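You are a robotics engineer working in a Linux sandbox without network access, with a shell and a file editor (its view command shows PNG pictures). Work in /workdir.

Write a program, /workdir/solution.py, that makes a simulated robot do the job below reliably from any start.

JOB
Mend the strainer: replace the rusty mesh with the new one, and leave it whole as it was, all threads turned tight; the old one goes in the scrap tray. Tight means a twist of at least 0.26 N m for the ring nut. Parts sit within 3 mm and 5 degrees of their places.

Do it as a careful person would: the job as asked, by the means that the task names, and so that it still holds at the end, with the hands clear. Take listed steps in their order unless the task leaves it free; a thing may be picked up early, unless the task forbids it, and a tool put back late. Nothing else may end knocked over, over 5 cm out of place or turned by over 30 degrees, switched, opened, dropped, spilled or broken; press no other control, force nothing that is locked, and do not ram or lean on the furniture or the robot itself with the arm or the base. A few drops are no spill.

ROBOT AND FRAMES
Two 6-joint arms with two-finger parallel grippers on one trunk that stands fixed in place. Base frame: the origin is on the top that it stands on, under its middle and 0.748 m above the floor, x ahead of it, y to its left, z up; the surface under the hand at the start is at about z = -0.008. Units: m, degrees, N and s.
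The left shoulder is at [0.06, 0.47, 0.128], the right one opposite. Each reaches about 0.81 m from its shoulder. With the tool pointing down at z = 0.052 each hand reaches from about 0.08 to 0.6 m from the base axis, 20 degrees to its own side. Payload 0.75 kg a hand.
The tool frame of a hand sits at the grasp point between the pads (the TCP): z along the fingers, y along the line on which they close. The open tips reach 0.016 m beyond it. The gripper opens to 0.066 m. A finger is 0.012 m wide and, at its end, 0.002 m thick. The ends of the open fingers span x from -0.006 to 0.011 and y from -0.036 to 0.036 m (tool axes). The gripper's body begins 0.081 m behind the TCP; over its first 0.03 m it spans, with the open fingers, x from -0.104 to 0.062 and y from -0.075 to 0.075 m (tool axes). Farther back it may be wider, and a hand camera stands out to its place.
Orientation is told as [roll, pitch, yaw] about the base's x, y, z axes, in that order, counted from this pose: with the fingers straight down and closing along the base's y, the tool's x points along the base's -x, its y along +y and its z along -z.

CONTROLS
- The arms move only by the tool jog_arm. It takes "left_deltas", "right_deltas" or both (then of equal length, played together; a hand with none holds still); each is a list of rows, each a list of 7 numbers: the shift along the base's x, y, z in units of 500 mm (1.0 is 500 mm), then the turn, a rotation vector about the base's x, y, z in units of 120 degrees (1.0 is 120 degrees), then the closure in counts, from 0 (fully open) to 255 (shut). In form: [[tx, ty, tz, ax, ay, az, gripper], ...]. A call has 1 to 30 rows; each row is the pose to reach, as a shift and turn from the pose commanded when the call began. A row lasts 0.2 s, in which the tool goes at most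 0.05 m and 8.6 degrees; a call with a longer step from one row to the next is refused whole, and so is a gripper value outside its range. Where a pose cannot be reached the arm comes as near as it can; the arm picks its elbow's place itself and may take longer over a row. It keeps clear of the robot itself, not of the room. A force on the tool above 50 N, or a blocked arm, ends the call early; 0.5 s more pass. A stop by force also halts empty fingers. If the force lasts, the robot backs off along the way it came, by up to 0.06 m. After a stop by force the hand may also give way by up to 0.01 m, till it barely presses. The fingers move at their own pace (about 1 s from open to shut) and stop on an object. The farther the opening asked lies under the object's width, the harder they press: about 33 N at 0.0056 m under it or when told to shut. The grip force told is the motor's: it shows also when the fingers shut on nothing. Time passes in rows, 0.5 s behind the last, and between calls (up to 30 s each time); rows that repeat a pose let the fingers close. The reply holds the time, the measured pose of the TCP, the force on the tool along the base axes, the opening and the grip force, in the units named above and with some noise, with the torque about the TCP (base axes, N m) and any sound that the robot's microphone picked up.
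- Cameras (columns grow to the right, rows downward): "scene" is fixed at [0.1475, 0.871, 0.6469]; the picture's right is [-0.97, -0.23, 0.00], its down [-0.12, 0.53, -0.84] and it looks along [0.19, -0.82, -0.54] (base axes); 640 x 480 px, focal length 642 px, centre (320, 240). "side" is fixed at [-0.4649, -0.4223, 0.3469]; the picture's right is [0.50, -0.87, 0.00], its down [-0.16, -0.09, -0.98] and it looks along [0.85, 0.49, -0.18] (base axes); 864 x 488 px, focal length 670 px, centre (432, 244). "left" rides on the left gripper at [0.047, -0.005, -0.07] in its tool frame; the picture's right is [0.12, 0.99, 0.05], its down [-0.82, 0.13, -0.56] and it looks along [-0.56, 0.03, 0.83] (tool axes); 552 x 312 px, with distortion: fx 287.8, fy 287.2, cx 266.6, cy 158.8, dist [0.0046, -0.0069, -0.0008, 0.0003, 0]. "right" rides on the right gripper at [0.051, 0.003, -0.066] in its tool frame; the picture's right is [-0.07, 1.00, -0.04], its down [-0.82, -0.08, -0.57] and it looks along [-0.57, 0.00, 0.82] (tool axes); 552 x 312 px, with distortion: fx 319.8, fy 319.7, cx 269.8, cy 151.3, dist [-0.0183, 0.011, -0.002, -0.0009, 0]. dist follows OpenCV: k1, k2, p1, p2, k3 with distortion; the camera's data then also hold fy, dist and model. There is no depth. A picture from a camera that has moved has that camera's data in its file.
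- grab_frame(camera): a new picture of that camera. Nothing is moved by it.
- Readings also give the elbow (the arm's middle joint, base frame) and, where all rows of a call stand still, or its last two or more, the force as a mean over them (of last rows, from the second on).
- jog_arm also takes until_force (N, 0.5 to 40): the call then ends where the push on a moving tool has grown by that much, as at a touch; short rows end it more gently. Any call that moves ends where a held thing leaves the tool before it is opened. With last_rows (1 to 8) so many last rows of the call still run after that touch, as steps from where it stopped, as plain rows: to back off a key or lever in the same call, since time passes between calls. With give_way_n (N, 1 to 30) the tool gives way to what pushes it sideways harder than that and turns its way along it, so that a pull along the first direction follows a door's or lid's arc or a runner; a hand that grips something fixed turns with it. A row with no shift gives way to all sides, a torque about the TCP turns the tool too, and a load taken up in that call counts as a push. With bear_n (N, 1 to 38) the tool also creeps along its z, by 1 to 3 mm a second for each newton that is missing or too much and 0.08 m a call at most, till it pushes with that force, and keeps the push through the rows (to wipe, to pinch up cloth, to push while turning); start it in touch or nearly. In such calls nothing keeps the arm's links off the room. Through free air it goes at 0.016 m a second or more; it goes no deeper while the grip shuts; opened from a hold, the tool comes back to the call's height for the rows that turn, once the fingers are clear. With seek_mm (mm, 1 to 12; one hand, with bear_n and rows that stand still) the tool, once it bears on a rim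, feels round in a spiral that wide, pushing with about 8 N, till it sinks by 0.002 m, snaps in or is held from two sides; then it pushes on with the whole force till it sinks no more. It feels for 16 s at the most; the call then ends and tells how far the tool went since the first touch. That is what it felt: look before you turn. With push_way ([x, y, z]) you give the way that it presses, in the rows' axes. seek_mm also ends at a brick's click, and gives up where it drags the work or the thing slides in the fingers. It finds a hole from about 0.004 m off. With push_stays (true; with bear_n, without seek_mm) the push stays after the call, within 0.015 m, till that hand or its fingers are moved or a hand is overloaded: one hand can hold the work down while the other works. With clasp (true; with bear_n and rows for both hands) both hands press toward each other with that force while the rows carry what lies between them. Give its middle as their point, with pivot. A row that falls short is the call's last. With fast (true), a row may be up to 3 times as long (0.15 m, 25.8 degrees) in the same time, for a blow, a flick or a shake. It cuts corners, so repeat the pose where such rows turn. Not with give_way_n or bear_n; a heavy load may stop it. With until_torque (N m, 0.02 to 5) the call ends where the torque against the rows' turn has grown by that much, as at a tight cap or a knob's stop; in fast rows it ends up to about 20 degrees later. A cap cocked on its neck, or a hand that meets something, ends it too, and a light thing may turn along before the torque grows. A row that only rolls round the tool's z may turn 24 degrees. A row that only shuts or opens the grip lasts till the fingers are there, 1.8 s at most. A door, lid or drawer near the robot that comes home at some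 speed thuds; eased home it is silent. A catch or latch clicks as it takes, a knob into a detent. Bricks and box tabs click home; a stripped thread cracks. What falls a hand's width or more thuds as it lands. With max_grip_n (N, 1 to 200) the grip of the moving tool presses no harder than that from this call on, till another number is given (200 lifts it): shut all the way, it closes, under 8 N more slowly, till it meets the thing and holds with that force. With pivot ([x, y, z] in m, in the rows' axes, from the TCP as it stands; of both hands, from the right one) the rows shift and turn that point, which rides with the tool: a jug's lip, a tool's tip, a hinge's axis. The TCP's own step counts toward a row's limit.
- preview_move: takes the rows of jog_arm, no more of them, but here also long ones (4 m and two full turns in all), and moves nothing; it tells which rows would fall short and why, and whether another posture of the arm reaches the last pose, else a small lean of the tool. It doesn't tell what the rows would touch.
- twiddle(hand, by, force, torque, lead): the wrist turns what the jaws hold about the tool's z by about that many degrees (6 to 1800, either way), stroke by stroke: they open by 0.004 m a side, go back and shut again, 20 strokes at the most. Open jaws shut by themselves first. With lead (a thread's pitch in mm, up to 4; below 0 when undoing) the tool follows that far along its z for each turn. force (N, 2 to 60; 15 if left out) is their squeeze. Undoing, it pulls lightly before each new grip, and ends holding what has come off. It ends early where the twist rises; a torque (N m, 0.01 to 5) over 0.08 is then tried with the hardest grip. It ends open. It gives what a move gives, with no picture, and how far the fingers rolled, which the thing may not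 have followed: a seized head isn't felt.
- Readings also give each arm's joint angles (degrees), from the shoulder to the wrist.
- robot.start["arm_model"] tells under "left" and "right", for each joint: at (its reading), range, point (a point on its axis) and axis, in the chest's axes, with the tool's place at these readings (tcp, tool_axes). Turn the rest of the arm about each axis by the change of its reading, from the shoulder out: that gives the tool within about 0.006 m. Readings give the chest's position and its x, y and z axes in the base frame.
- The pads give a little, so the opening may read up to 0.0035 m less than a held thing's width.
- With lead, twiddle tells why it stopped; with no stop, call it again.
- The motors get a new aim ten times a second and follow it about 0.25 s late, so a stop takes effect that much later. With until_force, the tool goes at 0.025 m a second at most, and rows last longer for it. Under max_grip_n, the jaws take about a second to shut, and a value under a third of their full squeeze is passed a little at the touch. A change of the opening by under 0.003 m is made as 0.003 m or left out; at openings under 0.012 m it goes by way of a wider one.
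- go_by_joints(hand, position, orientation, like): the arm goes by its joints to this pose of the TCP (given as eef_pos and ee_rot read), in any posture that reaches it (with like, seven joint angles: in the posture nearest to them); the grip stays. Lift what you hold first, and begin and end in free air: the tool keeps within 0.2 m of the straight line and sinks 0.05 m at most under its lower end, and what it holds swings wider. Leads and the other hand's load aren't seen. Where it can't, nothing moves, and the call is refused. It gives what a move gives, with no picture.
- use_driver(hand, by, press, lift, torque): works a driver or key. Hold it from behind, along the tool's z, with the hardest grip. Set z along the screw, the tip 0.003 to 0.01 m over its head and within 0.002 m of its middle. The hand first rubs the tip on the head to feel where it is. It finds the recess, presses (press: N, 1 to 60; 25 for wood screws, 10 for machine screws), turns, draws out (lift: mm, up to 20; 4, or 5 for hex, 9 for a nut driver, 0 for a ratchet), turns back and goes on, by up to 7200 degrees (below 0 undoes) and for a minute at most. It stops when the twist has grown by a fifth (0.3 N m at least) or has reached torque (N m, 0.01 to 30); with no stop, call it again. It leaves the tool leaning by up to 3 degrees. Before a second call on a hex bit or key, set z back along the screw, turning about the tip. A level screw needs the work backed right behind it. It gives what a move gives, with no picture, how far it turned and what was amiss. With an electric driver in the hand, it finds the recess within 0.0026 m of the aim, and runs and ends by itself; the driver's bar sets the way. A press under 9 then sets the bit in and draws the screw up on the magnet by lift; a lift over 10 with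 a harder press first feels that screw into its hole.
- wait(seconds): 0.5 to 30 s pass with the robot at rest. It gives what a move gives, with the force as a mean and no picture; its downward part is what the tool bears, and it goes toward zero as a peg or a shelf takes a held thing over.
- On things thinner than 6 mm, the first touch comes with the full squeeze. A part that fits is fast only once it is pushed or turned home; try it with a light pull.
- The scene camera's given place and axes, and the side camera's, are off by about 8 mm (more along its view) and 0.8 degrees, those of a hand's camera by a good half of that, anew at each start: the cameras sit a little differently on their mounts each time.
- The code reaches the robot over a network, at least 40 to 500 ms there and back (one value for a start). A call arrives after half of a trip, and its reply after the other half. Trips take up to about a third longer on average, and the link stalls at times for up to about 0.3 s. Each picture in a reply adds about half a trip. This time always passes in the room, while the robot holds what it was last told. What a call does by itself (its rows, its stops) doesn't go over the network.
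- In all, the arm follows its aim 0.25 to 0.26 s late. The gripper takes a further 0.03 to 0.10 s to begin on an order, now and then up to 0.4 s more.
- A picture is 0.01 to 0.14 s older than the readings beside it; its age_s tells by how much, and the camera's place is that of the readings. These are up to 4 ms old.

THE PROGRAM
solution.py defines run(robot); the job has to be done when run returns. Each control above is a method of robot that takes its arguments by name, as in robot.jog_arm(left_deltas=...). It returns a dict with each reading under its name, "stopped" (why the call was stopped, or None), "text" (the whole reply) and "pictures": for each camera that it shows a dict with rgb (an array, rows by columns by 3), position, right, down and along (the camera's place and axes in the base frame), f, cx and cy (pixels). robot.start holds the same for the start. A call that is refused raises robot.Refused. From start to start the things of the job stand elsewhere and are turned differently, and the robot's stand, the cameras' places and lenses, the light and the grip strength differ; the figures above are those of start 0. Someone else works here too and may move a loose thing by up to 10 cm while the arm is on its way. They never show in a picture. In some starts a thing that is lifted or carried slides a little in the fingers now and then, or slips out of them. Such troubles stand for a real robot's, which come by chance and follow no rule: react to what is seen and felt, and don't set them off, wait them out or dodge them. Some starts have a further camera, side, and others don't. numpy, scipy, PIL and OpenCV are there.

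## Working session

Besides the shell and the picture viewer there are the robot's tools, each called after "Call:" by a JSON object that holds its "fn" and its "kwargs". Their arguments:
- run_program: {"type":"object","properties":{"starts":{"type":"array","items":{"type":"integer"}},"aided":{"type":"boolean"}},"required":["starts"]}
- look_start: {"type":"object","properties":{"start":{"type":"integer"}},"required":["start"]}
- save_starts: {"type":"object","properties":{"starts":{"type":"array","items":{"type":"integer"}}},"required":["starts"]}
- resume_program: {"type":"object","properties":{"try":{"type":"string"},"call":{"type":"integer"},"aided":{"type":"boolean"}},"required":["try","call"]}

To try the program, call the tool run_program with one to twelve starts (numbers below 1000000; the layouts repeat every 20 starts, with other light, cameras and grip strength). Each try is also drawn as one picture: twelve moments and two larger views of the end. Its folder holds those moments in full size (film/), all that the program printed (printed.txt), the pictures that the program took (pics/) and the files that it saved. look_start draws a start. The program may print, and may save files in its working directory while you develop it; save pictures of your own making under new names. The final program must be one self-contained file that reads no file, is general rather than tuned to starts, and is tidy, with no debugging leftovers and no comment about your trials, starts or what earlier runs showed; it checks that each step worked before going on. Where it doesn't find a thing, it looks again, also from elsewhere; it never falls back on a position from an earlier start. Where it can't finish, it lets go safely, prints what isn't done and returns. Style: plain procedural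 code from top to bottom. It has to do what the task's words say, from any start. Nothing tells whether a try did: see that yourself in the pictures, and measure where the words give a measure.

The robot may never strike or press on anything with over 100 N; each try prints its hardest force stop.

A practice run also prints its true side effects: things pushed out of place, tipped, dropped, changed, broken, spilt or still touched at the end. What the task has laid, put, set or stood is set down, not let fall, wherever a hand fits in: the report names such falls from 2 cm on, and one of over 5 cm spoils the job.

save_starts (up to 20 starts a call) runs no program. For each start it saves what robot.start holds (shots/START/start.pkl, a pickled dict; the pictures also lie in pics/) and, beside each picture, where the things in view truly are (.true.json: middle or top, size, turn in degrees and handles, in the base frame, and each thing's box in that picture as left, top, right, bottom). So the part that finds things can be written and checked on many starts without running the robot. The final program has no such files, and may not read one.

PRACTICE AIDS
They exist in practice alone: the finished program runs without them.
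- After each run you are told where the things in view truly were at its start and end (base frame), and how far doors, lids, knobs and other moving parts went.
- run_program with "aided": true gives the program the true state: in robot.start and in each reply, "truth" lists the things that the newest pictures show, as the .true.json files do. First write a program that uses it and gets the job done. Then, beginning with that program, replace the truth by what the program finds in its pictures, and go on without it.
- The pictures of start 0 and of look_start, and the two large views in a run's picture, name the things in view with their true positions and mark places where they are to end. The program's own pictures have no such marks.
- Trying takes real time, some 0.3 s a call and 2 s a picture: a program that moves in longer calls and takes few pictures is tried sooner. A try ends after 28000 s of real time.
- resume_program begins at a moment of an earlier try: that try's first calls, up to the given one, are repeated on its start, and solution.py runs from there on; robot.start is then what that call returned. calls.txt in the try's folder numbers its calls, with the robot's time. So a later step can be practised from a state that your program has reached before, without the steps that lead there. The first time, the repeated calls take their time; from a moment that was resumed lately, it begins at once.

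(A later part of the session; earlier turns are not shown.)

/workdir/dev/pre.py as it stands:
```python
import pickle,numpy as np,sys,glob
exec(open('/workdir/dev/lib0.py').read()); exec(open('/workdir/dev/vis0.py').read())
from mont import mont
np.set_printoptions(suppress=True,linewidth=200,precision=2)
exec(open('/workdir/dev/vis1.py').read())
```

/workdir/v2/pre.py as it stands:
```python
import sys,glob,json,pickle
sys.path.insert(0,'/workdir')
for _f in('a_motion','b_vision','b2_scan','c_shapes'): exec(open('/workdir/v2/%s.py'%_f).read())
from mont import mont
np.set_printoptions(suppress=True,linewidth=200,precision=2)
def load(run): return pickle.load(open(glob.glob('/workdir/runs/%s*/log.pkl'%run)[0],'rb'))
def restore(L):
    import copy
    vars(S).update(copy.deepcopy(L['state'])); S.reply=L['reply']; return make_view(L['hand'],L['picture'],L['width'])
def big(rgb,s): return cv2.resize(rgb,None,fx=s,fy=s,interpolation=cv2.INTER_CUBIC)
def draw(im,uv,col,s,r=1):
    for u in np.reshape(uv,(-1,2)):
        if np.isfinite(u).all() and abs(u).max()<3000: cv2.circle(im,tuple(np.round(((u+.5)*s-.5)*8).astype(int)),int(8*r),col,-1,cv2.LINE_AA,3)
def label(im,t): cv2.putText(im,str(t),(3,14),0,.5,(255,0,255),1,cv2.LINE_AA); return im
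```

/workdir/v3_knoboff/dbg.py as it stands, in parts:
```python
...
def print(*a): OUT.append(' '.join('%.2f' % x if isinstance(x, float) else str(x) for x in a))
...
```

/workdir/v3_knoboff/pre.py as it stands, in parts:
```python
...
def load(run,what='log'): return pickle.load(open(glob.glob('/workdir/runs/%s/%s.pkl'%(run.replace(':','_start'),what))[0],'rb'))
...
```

```bash
cd /workdir && cat v3/g_*.py v3/dbg.py; cat see.py tr.py hd.py rg.py; ls runs | tail -30
```

```text
# ---------------------------------------------------------------- the ring nut

PITCH, RING_WIDTH, RING_LOOSE, STROKE = 2.0, 55, 53.0, 150
TIGHT = 0.26


def straddle(hand):
    """Lower the open hand over the knob; gives the height that it reads when its palm touches."""
    take_turn(hand)
    grip(hand, WIDE)
    find_head(hand)
    R = head_stance(hand, 180)
    come_over(hand, 180, R)
    hover(hand, 125, R, 1.5)
    hover(hand, 85, R, 0.9)
    if not feel(hand, S.head[hand] + 70 * UP, R, 5, 1.5):
        raise Trouble("the hand did not meet the knob")
    print("palm", place(hand) - S.head[hand])  # DBG
    return place(hand)[2]


def grip_ring(hand, start, height):
    """Take hold of the ring nut at this height, with the wrist rolled to this angle."""
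    for _ in range(3):
        glide(hand, np.r_[place(hand)[:2], height + 7], posture(yaw_of(tool_axes(hand))))
        roll(hand, start - wrist(hand))
        R = posture(yaw_of(tool_axes(hand)))
        sight_head(watch(hand), (3, 3, 1.5, 0.5, 0.5, 6))
        hover(hand, height + 3 - floor(hand), R, 0.9)
        feel(hand, np.r_[S.head[hand][:2], height + 0.7], R, 5, 1.3)
        if abs(grip(hand, 0) - RING_WIDTH) < 4:
            return
        grip(hand, WIDE)
        height -= 0.7
    raise Trouble("the fingers miss the ring nut")


def bear_down(hand, force):
    """Press on the strainer, so that it does not turn on the board."""
    for _ in range(8):
        if support(hand) < force - 2:
            nudge(hand, -min(5, (force - support(hand)) / 2))


def turn_ring(hand, angle, step, force):
    """One part of a stroke, in which the hand follows the thread and keeps its push; gives how far it turned."""
    rise, before = min(angle / 360 * PITCH, RING_LOOSE - S.stack["ring"]), wrist(hand)
    roll(hand, angle, step, rise + np.clip((support(hand) - force) / 5, -2, 2))
    if opening(hand) < RING_WIDTH - 6:
        raise Trouble("the fingers slipped off the ring nut")
    turned = wrist(hand) - before
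    S.stack["ring"] = np.clip(S.stack["ring"] + turned / 360 * PITCH, SEATS["ring"], RING_LOOSE)
    return turned


def leave_ring(hand):
    ease(hand)
    grip(hand, WIDE)


def unscrew(hand):
    palm, undone = straddle(hand), 0
    for stroke in range(12):
        grip_ring(hand, -STROKE, palm + 2 + undone / 500 if stroke else palm)
        if stroke == 0:
            bear_down(hand, 18)
            undone += sum(turn_ring(hand, 8, 2, 18) for _ in range(4))
        bear_down(hand, 9)
        while wrist(hand) < STROKE - 5 and not fell_short():
            undone += turn_ring(hand, min(60, STROKE - wrist(hand)), 15, 9)
        leave_ring(hand)
        if undone > 1400:
            return
    raise Trouble("the ring nut does not come undone")


def screw(hand):
    """The palm is kept off the knob, so that all the twist that is read goes into the ring nut.
    The twist aimed at is well above the one asked for; that margin shrinks if the head starts to turn along."""
    palm, idle, wanted = straddle(hand), [0.05], TIGHT + 0.16
    for _ in range(14):
        grip_ring(hand, STROKE, palm + 2.4 + 0.6 * (S.stack["ring"] - SEATS["ring"]))
        bear_down(hand, 7)
        while wrist(hand) > -STROKE and place(hand)[2] > palm + 0.7 and not fell_short():
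            if wanted < TIGHT + 0.16 or twist(hand) > np.median(idle) + 0.12:
                bear_down(hand, 17)
                turn_ring(hand, -2, 2, 17)
            elif S.stack["ring"] < SEATS["ring"] + 1:
                turn_ring(hand, -5, 5, 7)
            else:
                turn_ring(hand, -min(45, wrist(hand) + STROKE + 5), 15, 7)
                idle.append(twist(hand))
            if twist(hand) > np.median(idle) + TIGHT:
                nudge(hand, rows=4)
                print("tight", twist(hand), np.median(idle), wanted, place(hand)[2] - palm, support(hand))  # DBG
                if twist(hand) > np.median(idle) + wanted and place(hand)[2] > palm + 0.4:
                    leave_ring(hand)
                    return
                wanted = max(wanted - 0.02, TIGHT + 0.05)
        leave_ring(hand)
    raise Trouble("the ring nut does not get tight")


# ---------------------------------------------------------------- the job

def begin(robot):
    S.robot, S.reply = robot, robot.start
    S.arm = {hand: arm_model(robot.start, hand) for hand in HANDS}
    S.lean = {hand: np.eye(3) for hand in HANDS}
    S.closure, S.held = dict.fromkeys(HANDS, 0), dict.fromkeys(HANDS)
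    S.aim = {hand: forward(hand, read_joints(hand) + 0.67 * SAG)[:2] for hand in HANDS}
    S.strain = {hand: np.zeros(6) for hand in HANDS}
    S.white = {hand: white_of(robot.start["pictures"][hand]) for hand in HANDS}
    S.mount, S.told_mount, S.head, S.heading, S.loose, S.last_seen = {}, {}, {}, {}, {}, {}
    S.stack = stack_of("ring", "bowl", "knob")
    S.tray, S.mirages, S.at_work = None, [], set(HANDS)
    for hand in HANDS:
        calibrate(hand, robot.start["pictures"][hand])


def survey():
    for hand in HANDS:
        take_turn(hand)
        find_head(hand)
    find_tray("right")
    find_standing("right", "new mesh")


def open_up(hand):
    """Undo the ring nut and set the bowl aside, with the nut and the knob on it."""
    if "bowl" in S.stack:
        unscrew(hand)
    spot = free_spot(hand, "bowl", hand)
    if "bowl" in S.stack:
        lift_off(hand, "bowl", ("neck", "mesh", "plug"))
    if S.held[hand]:
        put_down(hand, spot)


def draw_plug():
    take_turn("left")
    lift_off("left", "plug", ("neck", "post"))
    S.held["left"].stack["mesh"] = SEATS["mesh"] - SEATS["plug"]


def pull_apart():
    hand_over("left", "old mesh")


def scrap():
    take_turn("right")
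    find_tray("right")
    put_down("right", S.tray)


def fit_part(hand, name, result):
    take_turn(hand)
    kind = PARTS[name]
    if not S.held[hand]:
        take(hand, name, tilt_for(hand, S.head[hand] + (SEATS[kind.shape] + kind.hold + kind.draw) * UP))
    seat(hand, name, result)
    if name == "bowl":
        S.stack["ring"] = RING_LOOSE


def recover():
    S.reply = S.robot.wait(seconds=1.5)
    for hand in S.at_work:
        ease(hand)
        if S.held[hand] and opening(hand) < 5:
            lose(hand)
        if not S.held[hand]:
            grip(hand, WIDE)
        p = place(hand)
        glide(hand, drawn_in(hand, np.r_[p[:2], max(p[2], safe_height(hand, p, p))], tool_axes(hand)), tool_axes(hand), 10)


def attempt(step, *arguments):
    for tries_left in (2, 1, 0):
        try:
            return step(*arguments)
        except (Trouble, S.robot.Refused) as trouble:
            print("Trouble: %s." % trouble)
            if not tries_left:
                raise
            recover()


def run(robot):
    begin(robot)
    attempt(survey)
    worker = min(HANDS, key=lambda hand: stretch(hand, S.head[hand]))
    steps = [
        (open_up, worker),
        (draw_plug,),
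        (pull_apart,),
        (scrap,),
        (fit_part, "right", "new mesh", ("neck", "mesh")),
        (fit_part, "left", "plug", ("neck", "mesh", "plug")),
        (fit_part, worker, "bowl", ("ring", "bowl", "knob")),
        (screw, worker),
    ]
    for step in steps:
        attempt(*step)
    take_turn(None)


import pickle, copy, sys, zlib, base64, traceback
np.set_printoptions(suppress=True, precision=1, linewidth=200)
LOG, MOVES, STEPS, TRUTH, CALLS = [], [], [], {}, [0]
def _who():
    f, o = sys._getframe(2), []
    while f and f.f_code.co_name not in ('attempt', 'run'):
        if not f.f_code.co_name.startswith(('_', '<')): o.append(f.f_code.co_name)
        f = f.f_back
    return '/'.join(o[::-1])
def _state(): return copy.deepcopy({k: x for k, x in vars(S).items() if k not in ('robot', 'reply')})
def _reply(): return {k: x for k, x in S.reply.items() if k not in ('pictures', 'truth', 'arm_model')}
def _truth(r):
    for t in r.get('truth') or []: TRUTH[t['name']] = dict(t, t=r.get('t'))
def look(hand):
    r = S.robot.grab_frame(camera=hand); _truth(r)
    v = make_view(hand, r['pictures'][hand], opening(hand))
    pic = dict(v.picture); pic['rgb'] = cv2.imencode('.jpg', pic['rgb'], [cv2.IMWRITE_JPEG_QUALITY, 97, cv2.IMWRITE_JPEG_SAMPLING_FACTOR, cv2.IMWRITE_JPEG_SAMPLING_FACTOR_444])[1]
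    LOG.append(dict(hand=hand, picture=pic, width=opening(hand), truth=r.get('truth'), reply=_reply(), tag=_who(), state=_state(), fits=[], move=len(MOVES)))
    v.log = LOG[-1]
    return v
_track = track
def track(view, stack, origin, axes, spread, pivot=0.0):
    f = _track(view, stack, origin, axes, spread, pivot)
    if hasattr(view, 'log'): view.log['fits'].append(dict(by=_who().split('/')[-1], stack=dict(stack), guess=origin, origin=f.origin, axes=f.axes, score=f.score, seen=f.seen, eye=view.eye, cam=view.axes))
    return f
_play = play
def play(hand, poses):
    q0, l0, a0 = read_joints(hand), lead(hand), S.aim[hand][0]
    try: _play(hand, poses)
    finally:
        MOVES.append(dict(hand=hand, q0=q0, l0=l0, q1=read_joints(hand), l1=lead(hand), n=len(poses), t=S.reply['t'], F=S.reply[hand + '_contact_force'], T=S.reply[hand + '_ft_torque'], tw=twist(hand), by=_who(), w=opening(hand), heard=S.reply.get('heard'), stopped=S.reply['stopped'], p=place(hand), R=tool_axes(hand), head=S.head.get(hand), aim=S.aim[hand][0], foot=held_pose(hand)[0] if S.held[hand] else None))
        if S.reply['stopped'] or S.reply.get('heard'): print('   !!', S.reply['t'], hand, _who(), S.reply['stopped'], S.reply.get('heard'))
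_attempt = attempt
def attempt(step, *arguments):
    STEPS.append(dict(state=_state(), reply=_reply(), look=len(LOG), move=len(MOVES), name=step.__name__, args=arguments))
    if RESUME and len(STEPS) <= RESUME[0]: return
    if len(STEPS) > STOP: raise SystemError('stop')
    print('#%d' % (len(STEPS) - 1), step.__name__, *arguments[:2], 't', S.reply['t'], 'L', len(LOG), 'M', len(MOVES))
    return _attempt(step, *arguments)
_begin = begin
def begin(robot):
    if RESUME: vars(S).update(pickle.loads(zlib.decompress(base64.b64decode(RESUME[1])))); S.robot = robot
    else: _begin(robot)
_run = run
_print = print
OUT = []
def print(*a): OUT.append(' '.join('%.2f' % x if isinstance(x, float) else str(x) for x in a))
def run(robot):
    try: _run(robot)
    except Exception: OUT.append('END ' + traceback.format_exc()[-500:])
    finally:
        for n, x in (('log', LOG), ('moves', MOVES), ('steps', STEPS)): pickle.dump(x, open(n + '.pkl', 'wb'))
        open('out.txt', 'w').write('\n'.join(OUT) + '\n')
        _print('\n'.join(o[:300] for o in OUT if o.startswith(('Trouble', 'END', 'Not done'))), 'steps', len(STEPS), 't', S.reply['t'], 'L', len(LOG), 'M', len(MOVES))
"""see.py RUN:START i,j,a-b [scale] [cols] [raw]"""
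exec(open('/workdir/v3/pre.py').read())
L=load(sys.argv[1]); idx=[]
for x in sys.argv[2].split(','):
    if '-' in x[1:]: a,b=x.split('-'); idx+=range(int(a),min(int(b)+1,len(L)))
    else: idx.append(int(x)%len(L))
s=float(sys.argv[3]) if len(sys.argv)>3 else 1; cols=int(sys.argv[4]) if len(sys.argv)>4 else 3
if os.path.exists('/tmp/m.png'): os.remove('/tmp/m.png')
mont([label(shown(L[i],s,len(sys.argv)<6),'%d %s %s'%(i,L[i]['hand'][0],L[i]['tag'][-50:])) for i in idx],min(cols,len(idx)))
"""tr.py RUN:START m0 m1 : moves and looks"""
exec(open('/workdir/v3/pre.py').read())
L=load(sys.argv[1]); M=load(sys.argv[1],'moves'); a,b=int(sys.argv[2]),int(sys.argv[3]); names=sys.argv[4].split(',') if len(sys.argv)>4 else []
f1=lambda v:','.join('%.1f'%x for x in v); f0=lambda v:','.join('%.0f'%x for x in v)
last=None
for i in range(a,min(b,len(M)+1)):
    for j,l in enumerate(L):
        if l['move']==i:
            best={}
            for f in l['fits']:
                k=tuple(f['stack'])
                if k not in best or f['score']>best[k]['score']: best[k]=f
            print('\n  L%d'%j,*['%s %.2f d%s a%s;'%(k[0],f['score'],f1(f['origin']-f['guess']),f1(f['axes'][:2,2]*57)) for k,f in best.items()],*['T:%s %s z%.0f y%.0f t%d'%(t['name'][-4:],f0(np.array(t['centre'][:2])*1000),t['foot_top_z'][0]*1000,t['yaw'],t['tilt']) for t in l['truth'] or [] if any(n in t['name'] for n in names)],end=''); last=None
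    if i==len(M): break
    m=M[i]; h=m['head'] if m['head'] is not None else 0; by='/'.join(m['by'].split('/')[-3:])
    if by==last and ('creep' in by): print(' | %s/%.0f'%(f1((m['p'] if m['foot'] is None else m['foot'])-h),m['F'][2]),m['heard'] or '',end='')
    elif by==last and 'turn_ring' in by: print(' | %.0f %.1f F%.0f T%.2f'%(m['q1'][5],(m['p']-h)[2],m['F'][2],m['tw']),m['heard'] or '',end='')
    else: print('\n%d'%i,m['hand'][0],by,f1(m['p']-h),'y%.0f'%yaw_of(m['R']),'F',f0(m['F']),'w%.1f'%m['w'],'' if m['foot'] is None else 'foot '+f1(m['foot']-h),m['heard'] or '',m['stopped'] or '',end='')
    last=by
print()
"""hd.py RUN starts: head's true path"""
exec(open('/workdir/v3/pre.py').read())
for s in sys.argv[2].split(','):
    L=load(sys.argv[1]+':'+s); last=None; print('==',s,end=' ')
    for j,l in enumerate(L):
        for t in l['truth'] or []:
            if t['name']=='strainer head':
                x=np.array([*np.array(t['centre'][:2])*1000,t['yaw']])
                if last is None: x0=last=x
                if np.abs(x-last).max()>1.2: print('| L%d %s %s'%(j,l['tag'].split('/')[-3][:9] if l['tag'].count('/')>1 else '',','.join('%.0f'%v for v in x-x0)),end=' '); last=x
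    print()
"""rg.py RUN:START ... : screw strokes"""
exec(open('/workdir/v3/pre.py').read())
for r in sys.argv[1:]:
    M=[m for m in load(r,'moves') if m['by'].startswith('screw')]; tot=0; strokes=[[]]
    for m in M:
        if 'turn_ring' in m['by']: tot+=abs(m['q1'][5]-m['q0'][5]); strokes[-1].append(m)
        elif 'grip_ring' in m['by'] and strokes[-1]: strokes.append([])
    strokes=[s for s in strokes if s]
    if strokes: print(r,'total %.0f'%tot,'strokes',*['%.0f(T%.2f-%.2f F%.0f-%.0f)'%(abs(s[-1]['q1'][5]-s[0]['q0'][5]),min(m['tw'] for m in s),max(m['tw'] for m in s),min(m['F'][2] for m in s),max(m['F'][2] for m in s)) for s in strokes],'\n   end',*['%.0f:%.2f/%.0f'%(m['q1'][5],m['tw'],m['F'][2]) for m in sum(strokes,[])[-14:]])
023_start11
023_start14
023_start3
023_start6
024_start0
025_start0
025_start4
026_start1
026_start2
026_start3
026_start4
026_start5
026_start6
026_start7
026_start8
027_start12
027_start2
027_start5
027_start6
027_start8
027_start9
028_start12
029_start10
029_start11
029_start13
029_start14
029_start15
029_start2
029_start32
029_start9
```

```bash
cd /workdir && for s in 2 9 32 13 14; do echo "=== $s"; cat runs/029_start$s/out.txt | cut -c1-200; done; python3 hd.py 029 2,9,10,11,32,13,14,15
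```

```text
=== 2
#0 survey t 0.00 L 0 M 0
#1 open_up right t 33.50 L 7 M 10
palm [ 0.5  0.7 76.2]
lift bowl 9.60 -3.40 0.32 [0.1 0.4 0.2] 0.20 [-1.6  3.8  7.4]
#2 draw_plug t 247.10 L 32 M 151
lift plug 11.20 -2.60 0.28 [ 0.4 -0.  -0.4] 0.19 [-4.4 -1.7  8.8]
#3 pull_apart t 285.90 L 37 M 177
apart -30 0.20 [-0.7 -0.4 27.3]
Trouble: the right hand does not see the old mesh.
apart -30 0.30 [-2.4 -1.5 30.2]
apart -10 0.34 [-1.6 -0.1 10.7]
apart 4 0.32 [-0.3  0.  -4.4]
apart 13 0.36 [ -1.1   0.7 -11.9]
#4 scrap t 354.40 L 48 M 202
#5 fit_part right new mesh t 377.30 L 50 M 216
seat new mesh [-0.5  0.  49. ] 2.98
gauge new mesh 0.40 1.68 0.99
#6 fit_part left plug t 433.60 L 62 M 253
seat plug [ 0.3 -0.7 93.3] 0.26
gauge plug 0.33 -0.40 0.62
#7 fit_part right bowl t 508.90 L 68 M 317
Trouble: the bowl caught on the way down.
Trouble: the bowl caught on the way down.
Trouble: the bowl caught on the way down.
END   ~~~~^^^^^^^
  File "solution.py", line 1501, in run
    attempt(*step)
    ~~~~~~~^^^^^^^
  File "solution.py", line 1546, in attempt
    return _attempt(step, *arguments)
  File "solution.py", line 1478, in attempt
    return step(*arguments)
  File "solution.py", line 1458, in fit_part
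    seat(hand, name, result)
    ~~~~^^^^^^^^^^^^^^^^^^^^
  File "solution.py", line 1272, in seat
    raise Trouble("the %s caught on the way down" % name)
<run_path>.Trouble: the bowl caught on the way down

=== 9
#0 survey t 0.00 L 0 M 0
apart -30 0.37 [ 1.7  0.1 30.5]
apart -10 0.39 [ 0.4  0.1 10.4]
apart 4 0.37 [ 1.6  2.3 -3.3]
apart 13 0.35 [  2.3   5.7 -12.7]
#1 open_up left t 212.70 L 32 M 84
palm [ 0.8 -1.  76.7]
lift bowl 10.50 -3.60 0.33 [ 0.1 -0.2 -0.5] 0.16 [-1.2 -3.4  5.6]
#2 draw_plug t 441.30 L 58 M 229
lift plug 9.80 -2.30 0.33 [0.  0.1 0.1] 0.20 [-2.7 -2.8  7.1]
#3 pull_apart t 467.20 L 63 M 245
apart -30 0.33 [ 0.3 -0.5 30.9]
apart -10 0.33 [-0.1  0.6  9. ]
apart 4 0.33 [ 1.4  1.  -4.5]
apart 13 0.30 [ -0.1   1.2 -13.5]
#4 scrap t 509.10 L 71 M 262
#5 fit_part right new mesh t 534.40 L 73 M 277
seat new mesh [ 0.4  0.5 59.4] 13.41
seat new mesh [-0.7  0.5 58.9] 12.90
seat new mesh [-0.4  0.2 48.5] 2.53
gauge new mesh 0.39 1.68 0.45
#6 fit_part left plug t 613.60 L 88 M 336
seat plug [ 0.4 -1.6 98.4] 5.39
gauge plug 0.34 0.25 1.93
#7 fit_part left bowl t 673.60 L 93 M 382
Trouble: the bowl caught on the way down.
Trouble: the bowl caught on the way down.
Trouble: the bowl caught on the way down.
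END   ~~~~^^^^^^^
  File "solution.py", line 1501, in run
    attempt(*step)
    ~~~~~~~^^^^^^^
  File "solution.py", line 1546, in attempt
    return _attempt(step, *arguments)
  File "solution.py", line 1478, in attempt
    return step(*arguments)
  File "solution.py", line 1458, in fit_part
    seat(hand, name, result)
    ~~~~^^^^^^^^^^^^^^^^^^^^
  File "solution.py", line 1272, in seat
    raise Trouble("the %s caught on the way down" % name)
<run_path>.Trouble: the bowl caught on the way down

=== 32
#0 survey t 0.00 L 0 M 0
apart -30 0.33 [ 2.5 -1.1 30.1]
apart -10 0.36 [ 0.7  0.7 11. ]
apart 4 0.36 [ 1.   0.9 -3.9]
apart 13 0.33 [  0.3   1.2 -12.8]
#1 open_up left t 212.70 L 34 M 76
palm [ 0.4 -0.6 76.7]
lift bowl 8.30 -3.80 0.34 [ 0.3 -0.2 -0.6] 0.21 [0.  2.5 4.7]
#2 draw_plug t 455.00 L 60 M 226
lift plug 8.40 -3.70 0.34 [ 0.1  0.3 -0.3] 0.24 [-1.7 -1.   3.5]
#3 pull_apart t 483.70 L 65 M 244
apart -30 0.31 [ 3.9 -3.4 29.4]
apart -10 0.34 [2.6 1.2 7.4]
apart 4 0.34 [ 0.8  0.5 -3.4]
apart 13 0.34 [ -0.5   0.4 -12.7]
#4 scrap t 524.00 L 73 M 258
#5 fit_part right new mesh t 551.00 L 75 M 274
seat new mesh [ 0.5  0.4 47.8] 1.76
gauge new mesh 0.38 2.43 1.23
#6 fit_part left plug t 609.60 L 87 M 309
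seat plug [ 0.  -0.9 99. ] 5.96
gauge plug 0.33 0.58 2.47
#7 fit_part left bowl t 665.90 L 93 M 350
seat bowl [-0.3 -0.3 50.1] 0.10
gauge bowl 0.43 0.00 2.09
#8 screw left t 762.00 L 107 M 418
palm [ 0.4 -1.1 76.9]
tight 0.23 0.06 0.42 1.10 18.10
tight 0.23 0.06 0.40 1.10 17.50
tight 0.22 0.06 0.38 1.10 16.90
tight 0.20 0.06 0.36 1.10 18.20
tight 0.19 0.06 0.34 1.10 17.50
tight 0.19 0.06 0.32 1.20 17.80
tight 0.24 0.06 0.31 1.20 17.30
tight 0.19 0.06 0.31 1.20 17.20
tight 0.18 0.06 0.31 1.20 16.50
tight 0.21 0.06 0.31 1.10 18.00
tight 0.20 0.06 0.31 1.20 16.70
tight 0.24 0.06 0.31 0.80 16.80
tight 0.35 0.06 0.31 0.70 14.60
tight 0.34 0.06 0.31 1.40 17.90
tight 0.46 0.06 0.31 1.50 17.80
=== 13
#0 survey t 0.00 L 0 M 0
#1 open_up left t 38.50 L 7 M 10
palm [ 0.4 -0.5 75.5]
lift bowl 9.40 -2.60 0.33 [ 0.1 -0.5 -0.3] 0.17 [-1.5 -2.5  4.2]
#2 draw_plug t 289.60 L 32 M 142
lift plug 10.70 -2.70 0.35 [ 0.  -0.1 -0.3] 0.24 [-2.6 -2.   4.8]
#3 pull_apart t 323.70 L 38 M 160
apart -30 0.10 [ 2.8  0.  27.3]
Trouble: the right hand does not see the old mesh.
apart -30 0.08 [-1.3 -1.4 30.1]
Trouble: the right hand does not see the old mesh.
apart -30 0.09 [-1.2 -2.  31.5]
Trouble: the right hand does not see the old mesh.
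END ine 1501, in run
    attempt(*step)
    ~~~~~~~^^^^^^^
  File "solution.py", line 1546, in attempt
    return _attempt(step, *arguments)
  File "solution.py", line 1478, in attempt
    return step(*arguments)
  File "solution.py", line 1444, in pull_apart
    hand_over("left", "old mesh")
    ~~~~~~~~~^^^^^^^^^^^^^^^^^^^^
  File "solution.py", line 1153, in hand_over
    raise Trouble("the %s hand does not see the %s" % (taker, name))
<run_path>.Trouble: the right hand does not see the old mesh

=== 14
#0 survey t 0.00 L 0 M 0
#1 open_up right t 30.00 L 7 M 10
palm [ 1.2  0.2 76. ]
lift bowl 9.30 -3.20 0.35 [ 0.3 -0.1 -0.3] 0.23 [-0.9 -1.4  3. ]
#2 draw_plug t 261.10 L 33 M 159
lift plug 10.40 -2.20 0.31 [0.2 0.  0.1] 0.26 [-0.9  4.5  7. ]
#3 pull_apart t 291.60 L 38 M 178
apart -30 0.33 [-1.1  0.8 28.6]
apart -10 0.34 [-0.3  0.9 11.3]
apart 4 0.35 [ 0.7  0.7 -5.7]
apart 13 0.36 [  0.    1.3 -12.4]
#4 scrap t 336.80 L 46 M 197
#5 fit_part right new mesh t 361.10 L 48 M 212
seat new mesh [-0.2  0.7 48.7] 2.69
gauge new mesh 0.40 2.01 0.94
#6 fit_part left plug t 424.80 L 62 M 254
seat plug [ 0.4 -0.5 91.1] -1.87
gauge plug 0.33 -0.15 1.10
#7 fit_part right bowl t 502.90 L 68 M 317
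Trouble: the bowl caught on the way down.
seat bowl [ 0.7 -0.1 50.1] 0.09
gauge bowl 0.41 -0.25 0.74
#8 screw right t 598.20 L 85 M 382
palm [ 0.4  1.  76.2]
tight 0.29 0.05 0.42 1.00 11.60
tight 0.25 0.05 0.40 0.90 8.60
tight 0.42 0.05 0.38 0.80 18.90
tight 0.51 0.05 0.36 0.70 14.10
== 2 | L14 unscrew -1,2,1 
== 9 | L22 find_stan 0,-2,0 | L23 find_stan 0,-5,0 | L40 unscrew 0,-3,2 | L42 unscrew 1,1,9 | L46 unscrew 1,3,9 
== 10 | L17 unscrew 1,-1,2 | L23 unscrew 0,1,2 | L89 screw 2,1,2 | L91 screw 0,2,1 | L94 screw -2,4,-2 
== 11 | L88 screw 0,-2,-2 | L90 screw 0,-5,-3 | L102 screw 0,-3,-4 
== 32 | L23 find_stan -5,-9,-3 | L116 screw -6,-10,-5 | L120 screw -9,-12,-32 | L122 screw -9,-15,-32 | L126 screw -8,-18,-34 
== 13 | L14 unscrew 0,-2,1 | L18 unscrew 1,0,2 
== 14 | L95 screw 2,1,0 
== 15 | L17 unscrew 3,0,9 | L93 screw 6,0,5 | L95 screw 8,1,4 | L97 screw 10,0,2 
```

```bash
cd /workdir && python3 rg.py 029:32 029:10 029:11 029:14 029:15; python3 - <<'E'
exec(open('/workdir/v3/pre.py').read())
L=load('029:32'); print([(i,l['move']) for i,l in enumerate(L) if i>112])
E
python3 tr.py 029:32 490 700 head | cut -c1-2500
```

```text
029:32 total 1190 strokes 305(T0.02-0.11 F4-14) 224(T0.04-0.14 F2-13) 304(T0.04-0.11 F2-12) 300(T0.03-0.42 F-3-19) 54(T0.03-0.13 F14-19) 10(T0.15-0.47 F12-20) 6(T0.17-0.49 F14-19) 
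   end 101:0.07/16 99:0.09/18 97:0.08/16 95:0.13/18 149:0.15/17 147:0.25/12 145:0.23/15 143:0.26/15 141:0.34/20 140:0.47/14 149:0.17/14 147:0.20/15 146:0.38/19 144:0.49/18
029:10 total 1086 strokes 305(T0.02-0.10 F4-15) 305(T0.02-0.10 F6-14) 304(T0.03-0.09 F2-14) 172(T0.02-0.50 F3-16) 
   end 34:0.03/7 29:0.04/7 24:0.08/6 19:0.06/6 14:0.05/6 9:0.03/7 4:0.09/6 -1:0.06/6 -6:0.07/8 -11:0.07/6 -16:0.07/6 -20:0.33/16 -22:0.34/11 -23:0.50/15
029:11 total 1179 strokes 303(T0.01-0.07 F-0-8) 179(T0.01-0.06 F0-6) 224(T0.03-0.06 F2-13) 294(T-0.01-0.09 F0-13) 104(T-0.00-0.10 F3-11) 63(T-0.00-0.34 F5-18) 2(T0.34-0.39 F9-17) 4(T0.13-0.42 F6-18) 12(T0.08-0.46 F9-20) 
   end -89:0.34/11 -87:0.25/18 -150:0.34/9 -148:0.39/17 -150:0.13/16 -148:0.42/6 -146:0.31/18 -150:0.21/16 -149:0.38/9 -145:0.08/20 -144:0.34/16 -142:0.33/17 -140:0.33/17 -138:0.46/14
029:14 total 1084 strokes 304(T0.03-0.12 F-0-7) 305(T0.04-0.09 F4-13) 305(T0.00-0.08 F1-10) 161(T0.00-0.26 F1-14) 11(T0.28-0.55 F10-19) 
   end -24:0.03/7 -20:0.05/13 -15:0.04/7 -9:0.05/4 -4:0.05/4 1:0.03/3 6:0.02/13 10:0.26/8 12:0.25/14 -146:0.32/15 -144:0.28/17 -142:0.32/10 -140:0.37/19 -139:0.55/15
029:15 total 1174 strokes 304(T0.02-0.10 F-2-8) 304(T0.02-0.08 F2-13) 304(T0.02-0.08 F0-14) 257(T0.00-0.30 F2-20) 5(T0.45-0.55 F9-20) 
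   end 59:0.07/9 65:0.06/4 70:0.02/5 74:0.04/9 80:0.06/14 84:0.00/3 90:0.02/11 94:0.05/3 99:0.08/7 104:0.21/9 106:0.25/14 108:0.30/20 -147:0.45/9 -145:0.55/20
[(113, 435), (114, 453), (115, 455), (116, 470), (117, 475), (118, 493), (119, 495), (120, 567), (121, 569), (122, 613), (123, 616), (124, 628), (125, 630), (126, 655), (127, 662), (128, 663)]

490 l leave_ring/grip/nudge -0.1,-0.2,79.1 y-233 F -1,3,0 w66.0   
491 l screw/grip_ring/glide 0.1,0.0,86.6 y-234 F 0,0,-3 w66.0   
492 l screw/grip_ring/roll -0.3,0.2,87.9 y71 F 1,-1,-2 w66.0   
  L118 head 0.31 d0.3,-0.2,-0.2 a-0.0,0.1; T:head 152,20 z5 y-106 t0
493 l hover/settle/creep 0.7,-1.3,84.3 y71 F 2,-6,0 w66.0    | 0.2,0.1,83.3/-0 
  L119 head 0.31 d-0.3,-0.0,0.2 a0.0,0.1; T:head 152,20 z5 y-106 t0
495 l grip_ring/feel/creep 0.5,0.5,81.4 y71 F 2,-5,-0 w66.0    | 0.4,-0.3,80.9/0 
497 l grip_ring/grip/nudge 0.1,0.2,79.7 y71 F 1,-6,-1 w54.8   
498 l screw/bear_down/nudge -0.0,0.3,79.7 y71 F 3,-6,3 w54.8   
499 l screw/bear_down/nudge -0.0,0.3,79.7 y71 F 2,-3,4 w54.8   
500 l screw/bear_down/nudge -0.0,0.3,79.7 y71 F 2,-3,6 w54.8   
501 l screw/turn_ring/roll -0.4,0.3,79.7 y27 F 2,-3,7 w54.8    | 60 79.8 F-3 T0.03  | 15 79.7 F0 T0.08  | 10 79.3 F4 T0.07  | 5 79.2 F6 T0.07  | -0 79.2 F-0 T0.07  | -5 79.1 F5 T0.11  | -10 79.1 F1 T0.07  | -15 78.8 F6 T0.09  | -20 78.8 F4 T0.07  | -25 78.6 F10 T0.12  | -30 78.4 F8 T0.10  | -35 78.4 F9 T0.15  | -40 78.4 F8 T0.16  | -45 78.4 F8 T0.15  | -50 78.4 F9 T0.16  | -55 78.4 F9 T0.17  | -60 78.4 F8 T0.14  | -65 78.4 F8 T0.12  | -70 78.4 F8 T0.10  | -75 78.4 F7 T0.13  | -80 78.4 F6 T0.10  | -85 78.4 F4 T0.10  | -90 78.4 F2 T0.06  | -95 78.4 F4 T0.12  | -100 78.2 F4 T0.15  | -105 78.1 F9 T0.08  | -110 78.1 F11 T0.15  | -114 78.1 F10 T0.29 
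530 l screw/bear_down/nudge -0.9,-1.8,78.1 y-193 F 1,-4,13 w54.5   
531 l screw/bear_down/nudge -0.9,-1.8,78.1 y-193 F -1,-3,15 w54.5   
532 l screw/turn_ring/roll -0.9,-1.8,78.2 y-195 F 0,-1,14 w54.5   
533 l screw/bear_down/nudge -0.9,-1.9,78.2 y-195 F -0,-1,17 w54.5   
534 l screw/turn_ring/roll -0.9,-1.9,78.2 y-197 F -0,0,15 w54.5    | -123 78.2 F16 T0.29  | -126 78.3 F15 T0.26 
537 l screw/bear_down/nudge -0.9,-1.9,78.3 y-204 F -1,-3,15 w54.5   
538 l screw/bear_down/nudge -0.9,-2.0,78.3 y-204 F -0,-1,17 w54.5   
539 l screw/turn_ring/roll -0.9,-2.0,78.3 y-205 F -1,-2,17 w54.5    | -129 78.4 F18 T0.37 
541 l screw/nudge -1.0,-2.1,78.4 y-208 F -0,-2,18 w54.5   
542 l screw/turn_ring/roll -1.0,-2.1,78.4 y-209 F -0,-2,17 w54.5   
543 l screw/nudge -1.0,-2.1,78.4 y-210 F -0,-2,18 w54.5   
544 l screw/turn_ring/roll -1.2,-2.0,78.4 y-211 F 0,-2,16 w54.5   
545 l screw/nudge -1.2,-2.0,78.4 y-212 F -0,-3,17 w54.5   
546 l screw/turn_ring/roll -1.2,-2.1,78.4 y-213 F -0,-2,17 w54.5   
547 l screw/nudge -1.2,-2.1,78.4 y-214 F -1,-4,18 w54.5   
548 l screw/turn_ring/roll -1.2,-2.1,78.4 y-215 F -1,-2,18 w54.5   
549 l screw/nudge -1.2,-2.2,78.4 y-216 F -1,-3,18 w54.5   
550 l screw/turn_ring/roll -1.3,-2.2,78.4 y-217 F -0,-2,16 w54.5   
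551 l screw/nudge -1.3,-2.2,78.5 y-218 F 0,-3,18 w54.5   
552 l screw/turn_ring/roll -1.5,-2.2,78.5 y-219 F 0,-5,17 w54.5   
553 l screw/nudge -1.5,-2.3,78.5 y-220 F 1,-4,17 w54.2   
554 l screw/turn_ring/roll -1.6,-2.3,78.5 y-221 F -1,-2,17 w54.2   
555 l screw/nudge -1.6,-2.4,78.5 y-222 F -0,-4,17 w54.2   
556 l screw/turn_ring/roll -1.6,-2.4,78.5 y-223 F 0,-2,18 w54.2   
557 l screw/nudge -1.7,-2.5,78.5 y-224 F 0,-3,16 w54.2   
558 l screw/turn_ring/roll -2.3,-2.6,78.4 y-225 F -2,-4,19 w54.2    | -149 78.4 F19 T0.36 
560 l screw/nudge -2.7,-2.7,78.4 y-228 F -2,-4,18 w54.2   
561 l screw/turn_ring/roll -3.3,-2.3,78.5 y-230 F -3,-1,14 w54.2   
562 l screw/nudge -3.4,-2.3,78.5 y-230 F -2,-1,17 w54.2   
563 l leave_ring/ease/nudge -3.5,-2.1,78.6 y-231 F -2,-2,2 w54.2   
564 l leave_ring/grip/nudge -2.6,-0.9,78.5 y-231 F 0,4,0 w66.0   
565 l screw/grip_ring/glide -1.6,-0.7,87.4 y-231 F -1,5,0 w66.0   
566 l screw/grip_ring/roll -1.4,-1.9,86.8 y71 F 0,2,0 w66.0   
  L120 head 0.27 d-3.3,-1.7,-0.2 a-0.1,-0.4; T:head 149,18 z5 y-133 t0
567 l hover/settle/creep -0.4,-0.3,84.7 y71 F -0,-1,1 w66.0    | -0.8,-0.3,83.8/0 
  L121 head 0.34 d-0.3,0.2,0.1 a0.3,-0.2; T:head 149,18 z5 y-133 t0
569 l grip_ring/feel/creep -0.0,0.3,79.7 y71 F -1,3,-0 w66.0   
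570 l grip_ring/grip/nudge 0.5,0.8,79.7 y71 F -1,3,1 w54.2   
571 l screw/bear_down/nudge 0.5,0.8,79.6 y71 F -0,3,3 w54.2   
572 l screw/bear_down/nudge 0.5,0.7,79.6 y71 F -2,5,8 w54.2   
573 l screw/bear_down/nudge 0.5,0.6,79.6 y71 F -2,6,18 w54.2   
574 l screw/turn_ring/roll 0.5,0.4,79.5 y69 F -1,6,14 w54.2   
575 l screw/bear_down/nudge 0.5,0.4,79.5 y69 F -2,6,14 w54.2   
576 l screw/bear_down/nudge 0.6,0.4,79.7 y69 F -1,7,14 w54.2   
577 l screw/bear_down/nudge 0.6,0.2,79.7 y69 F -2,8,15 w54.2   
578 l screw/bear_down/nudge 0.6,0.1,79.7 y69 F -2,8,15 w54.2   
579 l screw/bear_down/nudge 0.5,0.1,79.2 y69 F -2,8,22 w54.0   
580 l screw/turn_ring/roll 0.5,0.0,79.1 y67 F -0,5,17 w54.0    | 143 79.0 F16 T0.08  | 142 79.0 F15 T0.08 
583 l screw/bear_down/nudge 0.6,-0.2,79.0 y63 F -2,6,16 w54.0   
584 l screw/turn_ring/roll 0.7,-0.3,78.9 y61 F -1,7,16 w54.0    | 137 78.9 F15 T0.06 
586 l screw/bear_down/nudge 0.8,-0.4,78.9 y59 F -2,7,16 w54.0   
587 l screw/turn_ring/roll 0.9,-0.8,79.0 y57 F -0,7,19 w54.0    | 133 78.9 F19 T0.08  | 131 78.9 F16 T0.06  | 129 78.8 F16 T0.08  | 127 78.8 F18 T0.04  | 126 78.7 F15 T0.12  | 123 78.7 F16 T0.04  | 121 78.6 F17 T0.09  | 119 78.6 F17 T0.08  | 117 78.5 F16 T0.08  | 116 78.5 F17 T0.07  | 113 78.4 F16 T0.03  | 112 78.4 F16 T0.06  | 110 78.4 F17 T0.08  | 107 78.4 F16 T0.07  | 105 78.4 F16 T0.12  | 103 78.3 F16 T0.08  | 101 78.3 F16 T0.07  | 99 78.2 F18 T0.09  | 97 78.2 F16 T0.08  | 95 78.1 F18 T0.13 
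608 l leave_ring/ease/nudge 1.8,-2.5,78.1 y17 F -1,4,10 w54.0   
609 l leave_ring/ease/nudge 1.7,-2.5,77.9 y17 F -1,3,4 w54.0   
610 l leave_ring/grip/nudge 1.8,-2.5,77.9 y17 F 0,0,0 w66.0   
611 l screw/grip_ring/glide 1.7,-2.3,86.1 y17 F -0,3,-1 w66.0   
612 l screw/grip_ring/roll 2.0,-3.5,87.6 y71 F 0,-0,-0 w66.0   
  L122 head 0.34 d0.7,-2.2,-0.0 a-0.2,-0.0; T:head 149,15 z5 y-133 t0
613 l hover/settle/creep -1.1,-0.3,81.8 y72 F 1,-4,0 w66.0    | -0.3,1.7,81.7/-1  | 0.3,-0.6,83.9/-0 
  L123 head 0.34 d-0.2,-0.2,-0.1 a0.3,0.1; T:head 149,15 z5 y-133 t0
616 l grip_ring/feel/creep 0.1,-1.0,82.8 y71 F -1,-1,-1 w66.0    | -0.4,0.2,81.3/0  | 0.7,-0.0,81.5/0  | 1.2,0.6,78.4/0 
620 l grip_ring/grip/nudge 0.5,0.7,78.3 y71 F 0,-2,0 w54.8   
621 l screw/bear_down/nudge 0.5,0.7,78.3 y71 F 2,-3,1 w54.8   
622 l screw/bear_down/nudge 0.5,0.6,78.2 y71 F 0,-1,10 w54.8   
623 l leave_ring/ease/nudge 0.5,0.6,78.2 y71 F 0,-1,6 w54.8   
624 l leave_ring/ease/nudge 0.5,0.6,78.2 y71 F 0,-3,4 w54.8   
625 l leave_ring/grip/nudge 0.5,0.6,78.2 y71 F 0,-2,-1 w65.8   
626 l screw/grip_ring/glide 0.8,1.5,83.8 y71 F -1,1,-2 w65.8   
627 l screw/grip_ring/roll 1.5,0.8,86.2 y72 F -2,1,-2 w65.8   
  L124 head 0.34 d0.3,-0.2,0.3 a-0.4,-0.1; T:head 149,15 z5 y-133 t0
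628 l hover/settle/creep -0.3,-1.0,83.3 y72 F 1,-6,0 w65.8    | -0.1,-0.7,83.1/-1 
  L125 head 0.36 d-0.0,0.1,-0.2 a0.4,0.0; T:head 149,15 z5 y-133 t0
630 l grip_ring/feel/creep 0.5,-0.6,83.0 y72 F 0,-5,-1 w65.8    | 0.3,1.3,80.9/0  | -0.5,2.1,78.6/-1 
633 l grip_ring/grip/nudge -0.1,2.0,78.9 y72 F -1,4,0 w54.8   
634 l screw/bear_down/nudge -0.1,1.9,78.8 y72 F -0,5,3 w54.8   
635 l screw/bear_down/nudge -0.1,1.8,78.8 y72 F -1,7,6 w54.5   
636 l screw/bear_down/nudge 0.3,0.1,78.6 y72 F -1,9,18 w54.5   
637 l screw/turn_ring/roll 0.3,-0.2,78.5 y71 F -1,6,17 w54.5    | 147 78.5 F12 T0.25 
639 l screw/bear_down/nudge 0.4,-0.6,78.6 y69 F -1,10,13 w54.5   
640 l screw/bear_down/nudge 0.5,-0.9,78.6 y69 F -2,9,15 w54.5   
641 l screw/turn_ring/roll 0.6,-1.0,78.6 y67 F 0,9,15 w54.5   
642 l screw/bear_down/nudge 0.6,-1.2,78.3 y67 F -2,10,16 w54.5   
643 l screw/turn_ring/roll 0.7,-1.5,78.3 y65 F -1,8,15 w54.5    | 141 78.1 F20 T0.34 
645 l screw/nudge 1.1,-2.4,78.1 y63 F -0,6,17 w54.5   
646 l screw/turn_ring/roll 1.1,-2.5,78.1 y62 F 1,5,14 w54.2   
647 l screw/nudge 1.1,-2.6,78.0 y62 F -0,4,15 w54.2   
648 l leave_ring/ease/nudge 1.1,-2.8,78.0 y61 F -0,2,8 w54.2   
649 l leave_ring/ease/nudge 1.1,-2.8,78.0 y61 F -1,2,5 w54.2   
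650 l leave_ring/ease/nudge 1.1,-2.7,78.0 y61 F -0,2,5 w54.2   
651 l leave_ring/ease/nudge 1.2,-2.7,78.1 y61 F -2,4,2 w54.2   
652 l leave_ring/grip/nudge 1.3,-2.7,78.1 y61 F 0,-0,1 w66.0   
653 l screw/grip_ring/glide 1.3,-3.0,87.1 y61 F -0,3,-2 w66.0   
654 l screw/grip_ring/roll 1.4,-2.9,87.9 y72 F 0,-1,-0 w66.0   
  L126 head 0.32 d0.2,-3.7,-0.3 a-0.1,-0.1; T:head 150,12 z5 y-135 t0
655 l hover/settle/creep -0.4,-1.5,81.8 y72 F -0,1,2 w66.0    | -0.8,0.8,81.4/0  | 1.0,1.7,82.2/-1  | 0.9,0.6,83.2/-1  | 0.6,-0.8,83.1/-0  | 0.3,-1.8,84.2/1  | -1.3,-1.8,84.2/-1 
  L127 head 0.35 d-0.1,-0.2,0.3 a0.1,0.2; T:head 150,12 z5 y-135 t0
662 l hover/settle/creep -0.6,0.1,82.3 y71 F 1,-6,-0 w66.0   
  L128 head 0.35 d-0.0,-0.1,-0.3 a0.0,-0.0; T:head 150,12 z5 y-135 t0
663 l grip_ring/feel/creep -0.0,0.3,82.0 y71 F 1,-6,-0 w66.0    | 0.6,0.8,81.2/-1  | 0.2,0.1,80.7/1 
666 l grip_ring/grip/nudge -0.0,0.1,80.3 y72 F 2,-4,2 w55.0   
667 l screw/bear_down/nudge -0.0,0.1,80.3 y72 F 3,-6,3 w55.0   
668 l screw/bear_down/nudge -0.0,0.2,80.3 y72 F 3,-5,4 w55.0   
669 l screw/bear_down/nudge -0.1,0.2,80.3 y72 F 2,-2,6 w55.0   
670 l screw/bear_down/nudge -0.1,0.2,80.2 y72 F 2,-1,9 w55.0   
671 l screw/bear_down/nudge 0.1,0.1,80.1 y72 F 1,2,12 w55.0   
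672 l screw/bear_down/nudge 0.1,0.1,80.1 y72 F 1,3,14 w55.0   
673 l screw/bear_down/nudge 0.1,-0.1,80.0 y72 F 0,4,16 w55.0   
674 l screw/turn_ring/roll -0.5,-0.6,79.8 y71 F 2,0,14 w55.0   
675 l screw/bear_down/nudge -0.5,-0.6,79.8 y71 F 1,0,15 w54.8   
676 l screw/bear_down/nudge -0.5,-0.7,79.8 y71 F -0,2,14 w54.8   
677 l screw/bear_down/nudge -0.5,-0.8,79.8 y71 F -0,3,16 w54.8   
678 l screw/turn_ring/roll -0.6,-1.3,79.4 y69 F -0,2,15 w54.5   
679 l screw/bear_down/nudge -0.6,-1.3,79.4 y69 F -2,2,13 w54.5   
680 l screw/bear_down/nudge -0.6,-1.4,79.4 y69 F -0,4,14 w54.5   
681 l screw/bear_down/nudge -0.7,-1.7,79.1 y68 F -1,4,21 w54.5   
682 l screw/turn_ring/roll -0.9,-1.8,79.0 y68 F 0,1,19 w54.5   
683 l screw/nudge -0.9,-1.9,79.0 y67 F 0,-1,18 w54.5   
684 l screw/turn_ring/roll -0.9,-2.0,79.1 y66 F -1,2,18 w54.2   
685 l screw/nudge -0.9,-2.0,79.1 y66 F 1,-0,18 w54.2   
686 l leave_ring/ease/nudge -0.9,-1.9,79.1 y66 F -0,0,5 w54.2   
687 l leave_ring/ease/nudge -0.9,-1.7,79.1 y65 F -1,0,2 w54.2   
688 l leave_ring/grip/nudge -1.1,-0.9,78.6 y64 F -0,0,5 w66.0   
689 l withdraw/travel/glide 0.5,-0.5,181.8 y65 F -0,1,-2 w66.0   
690 l withdraw/travel/glide 60.7,319.2,242.7 y-43 F 2,-2,2 w66.0   
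```

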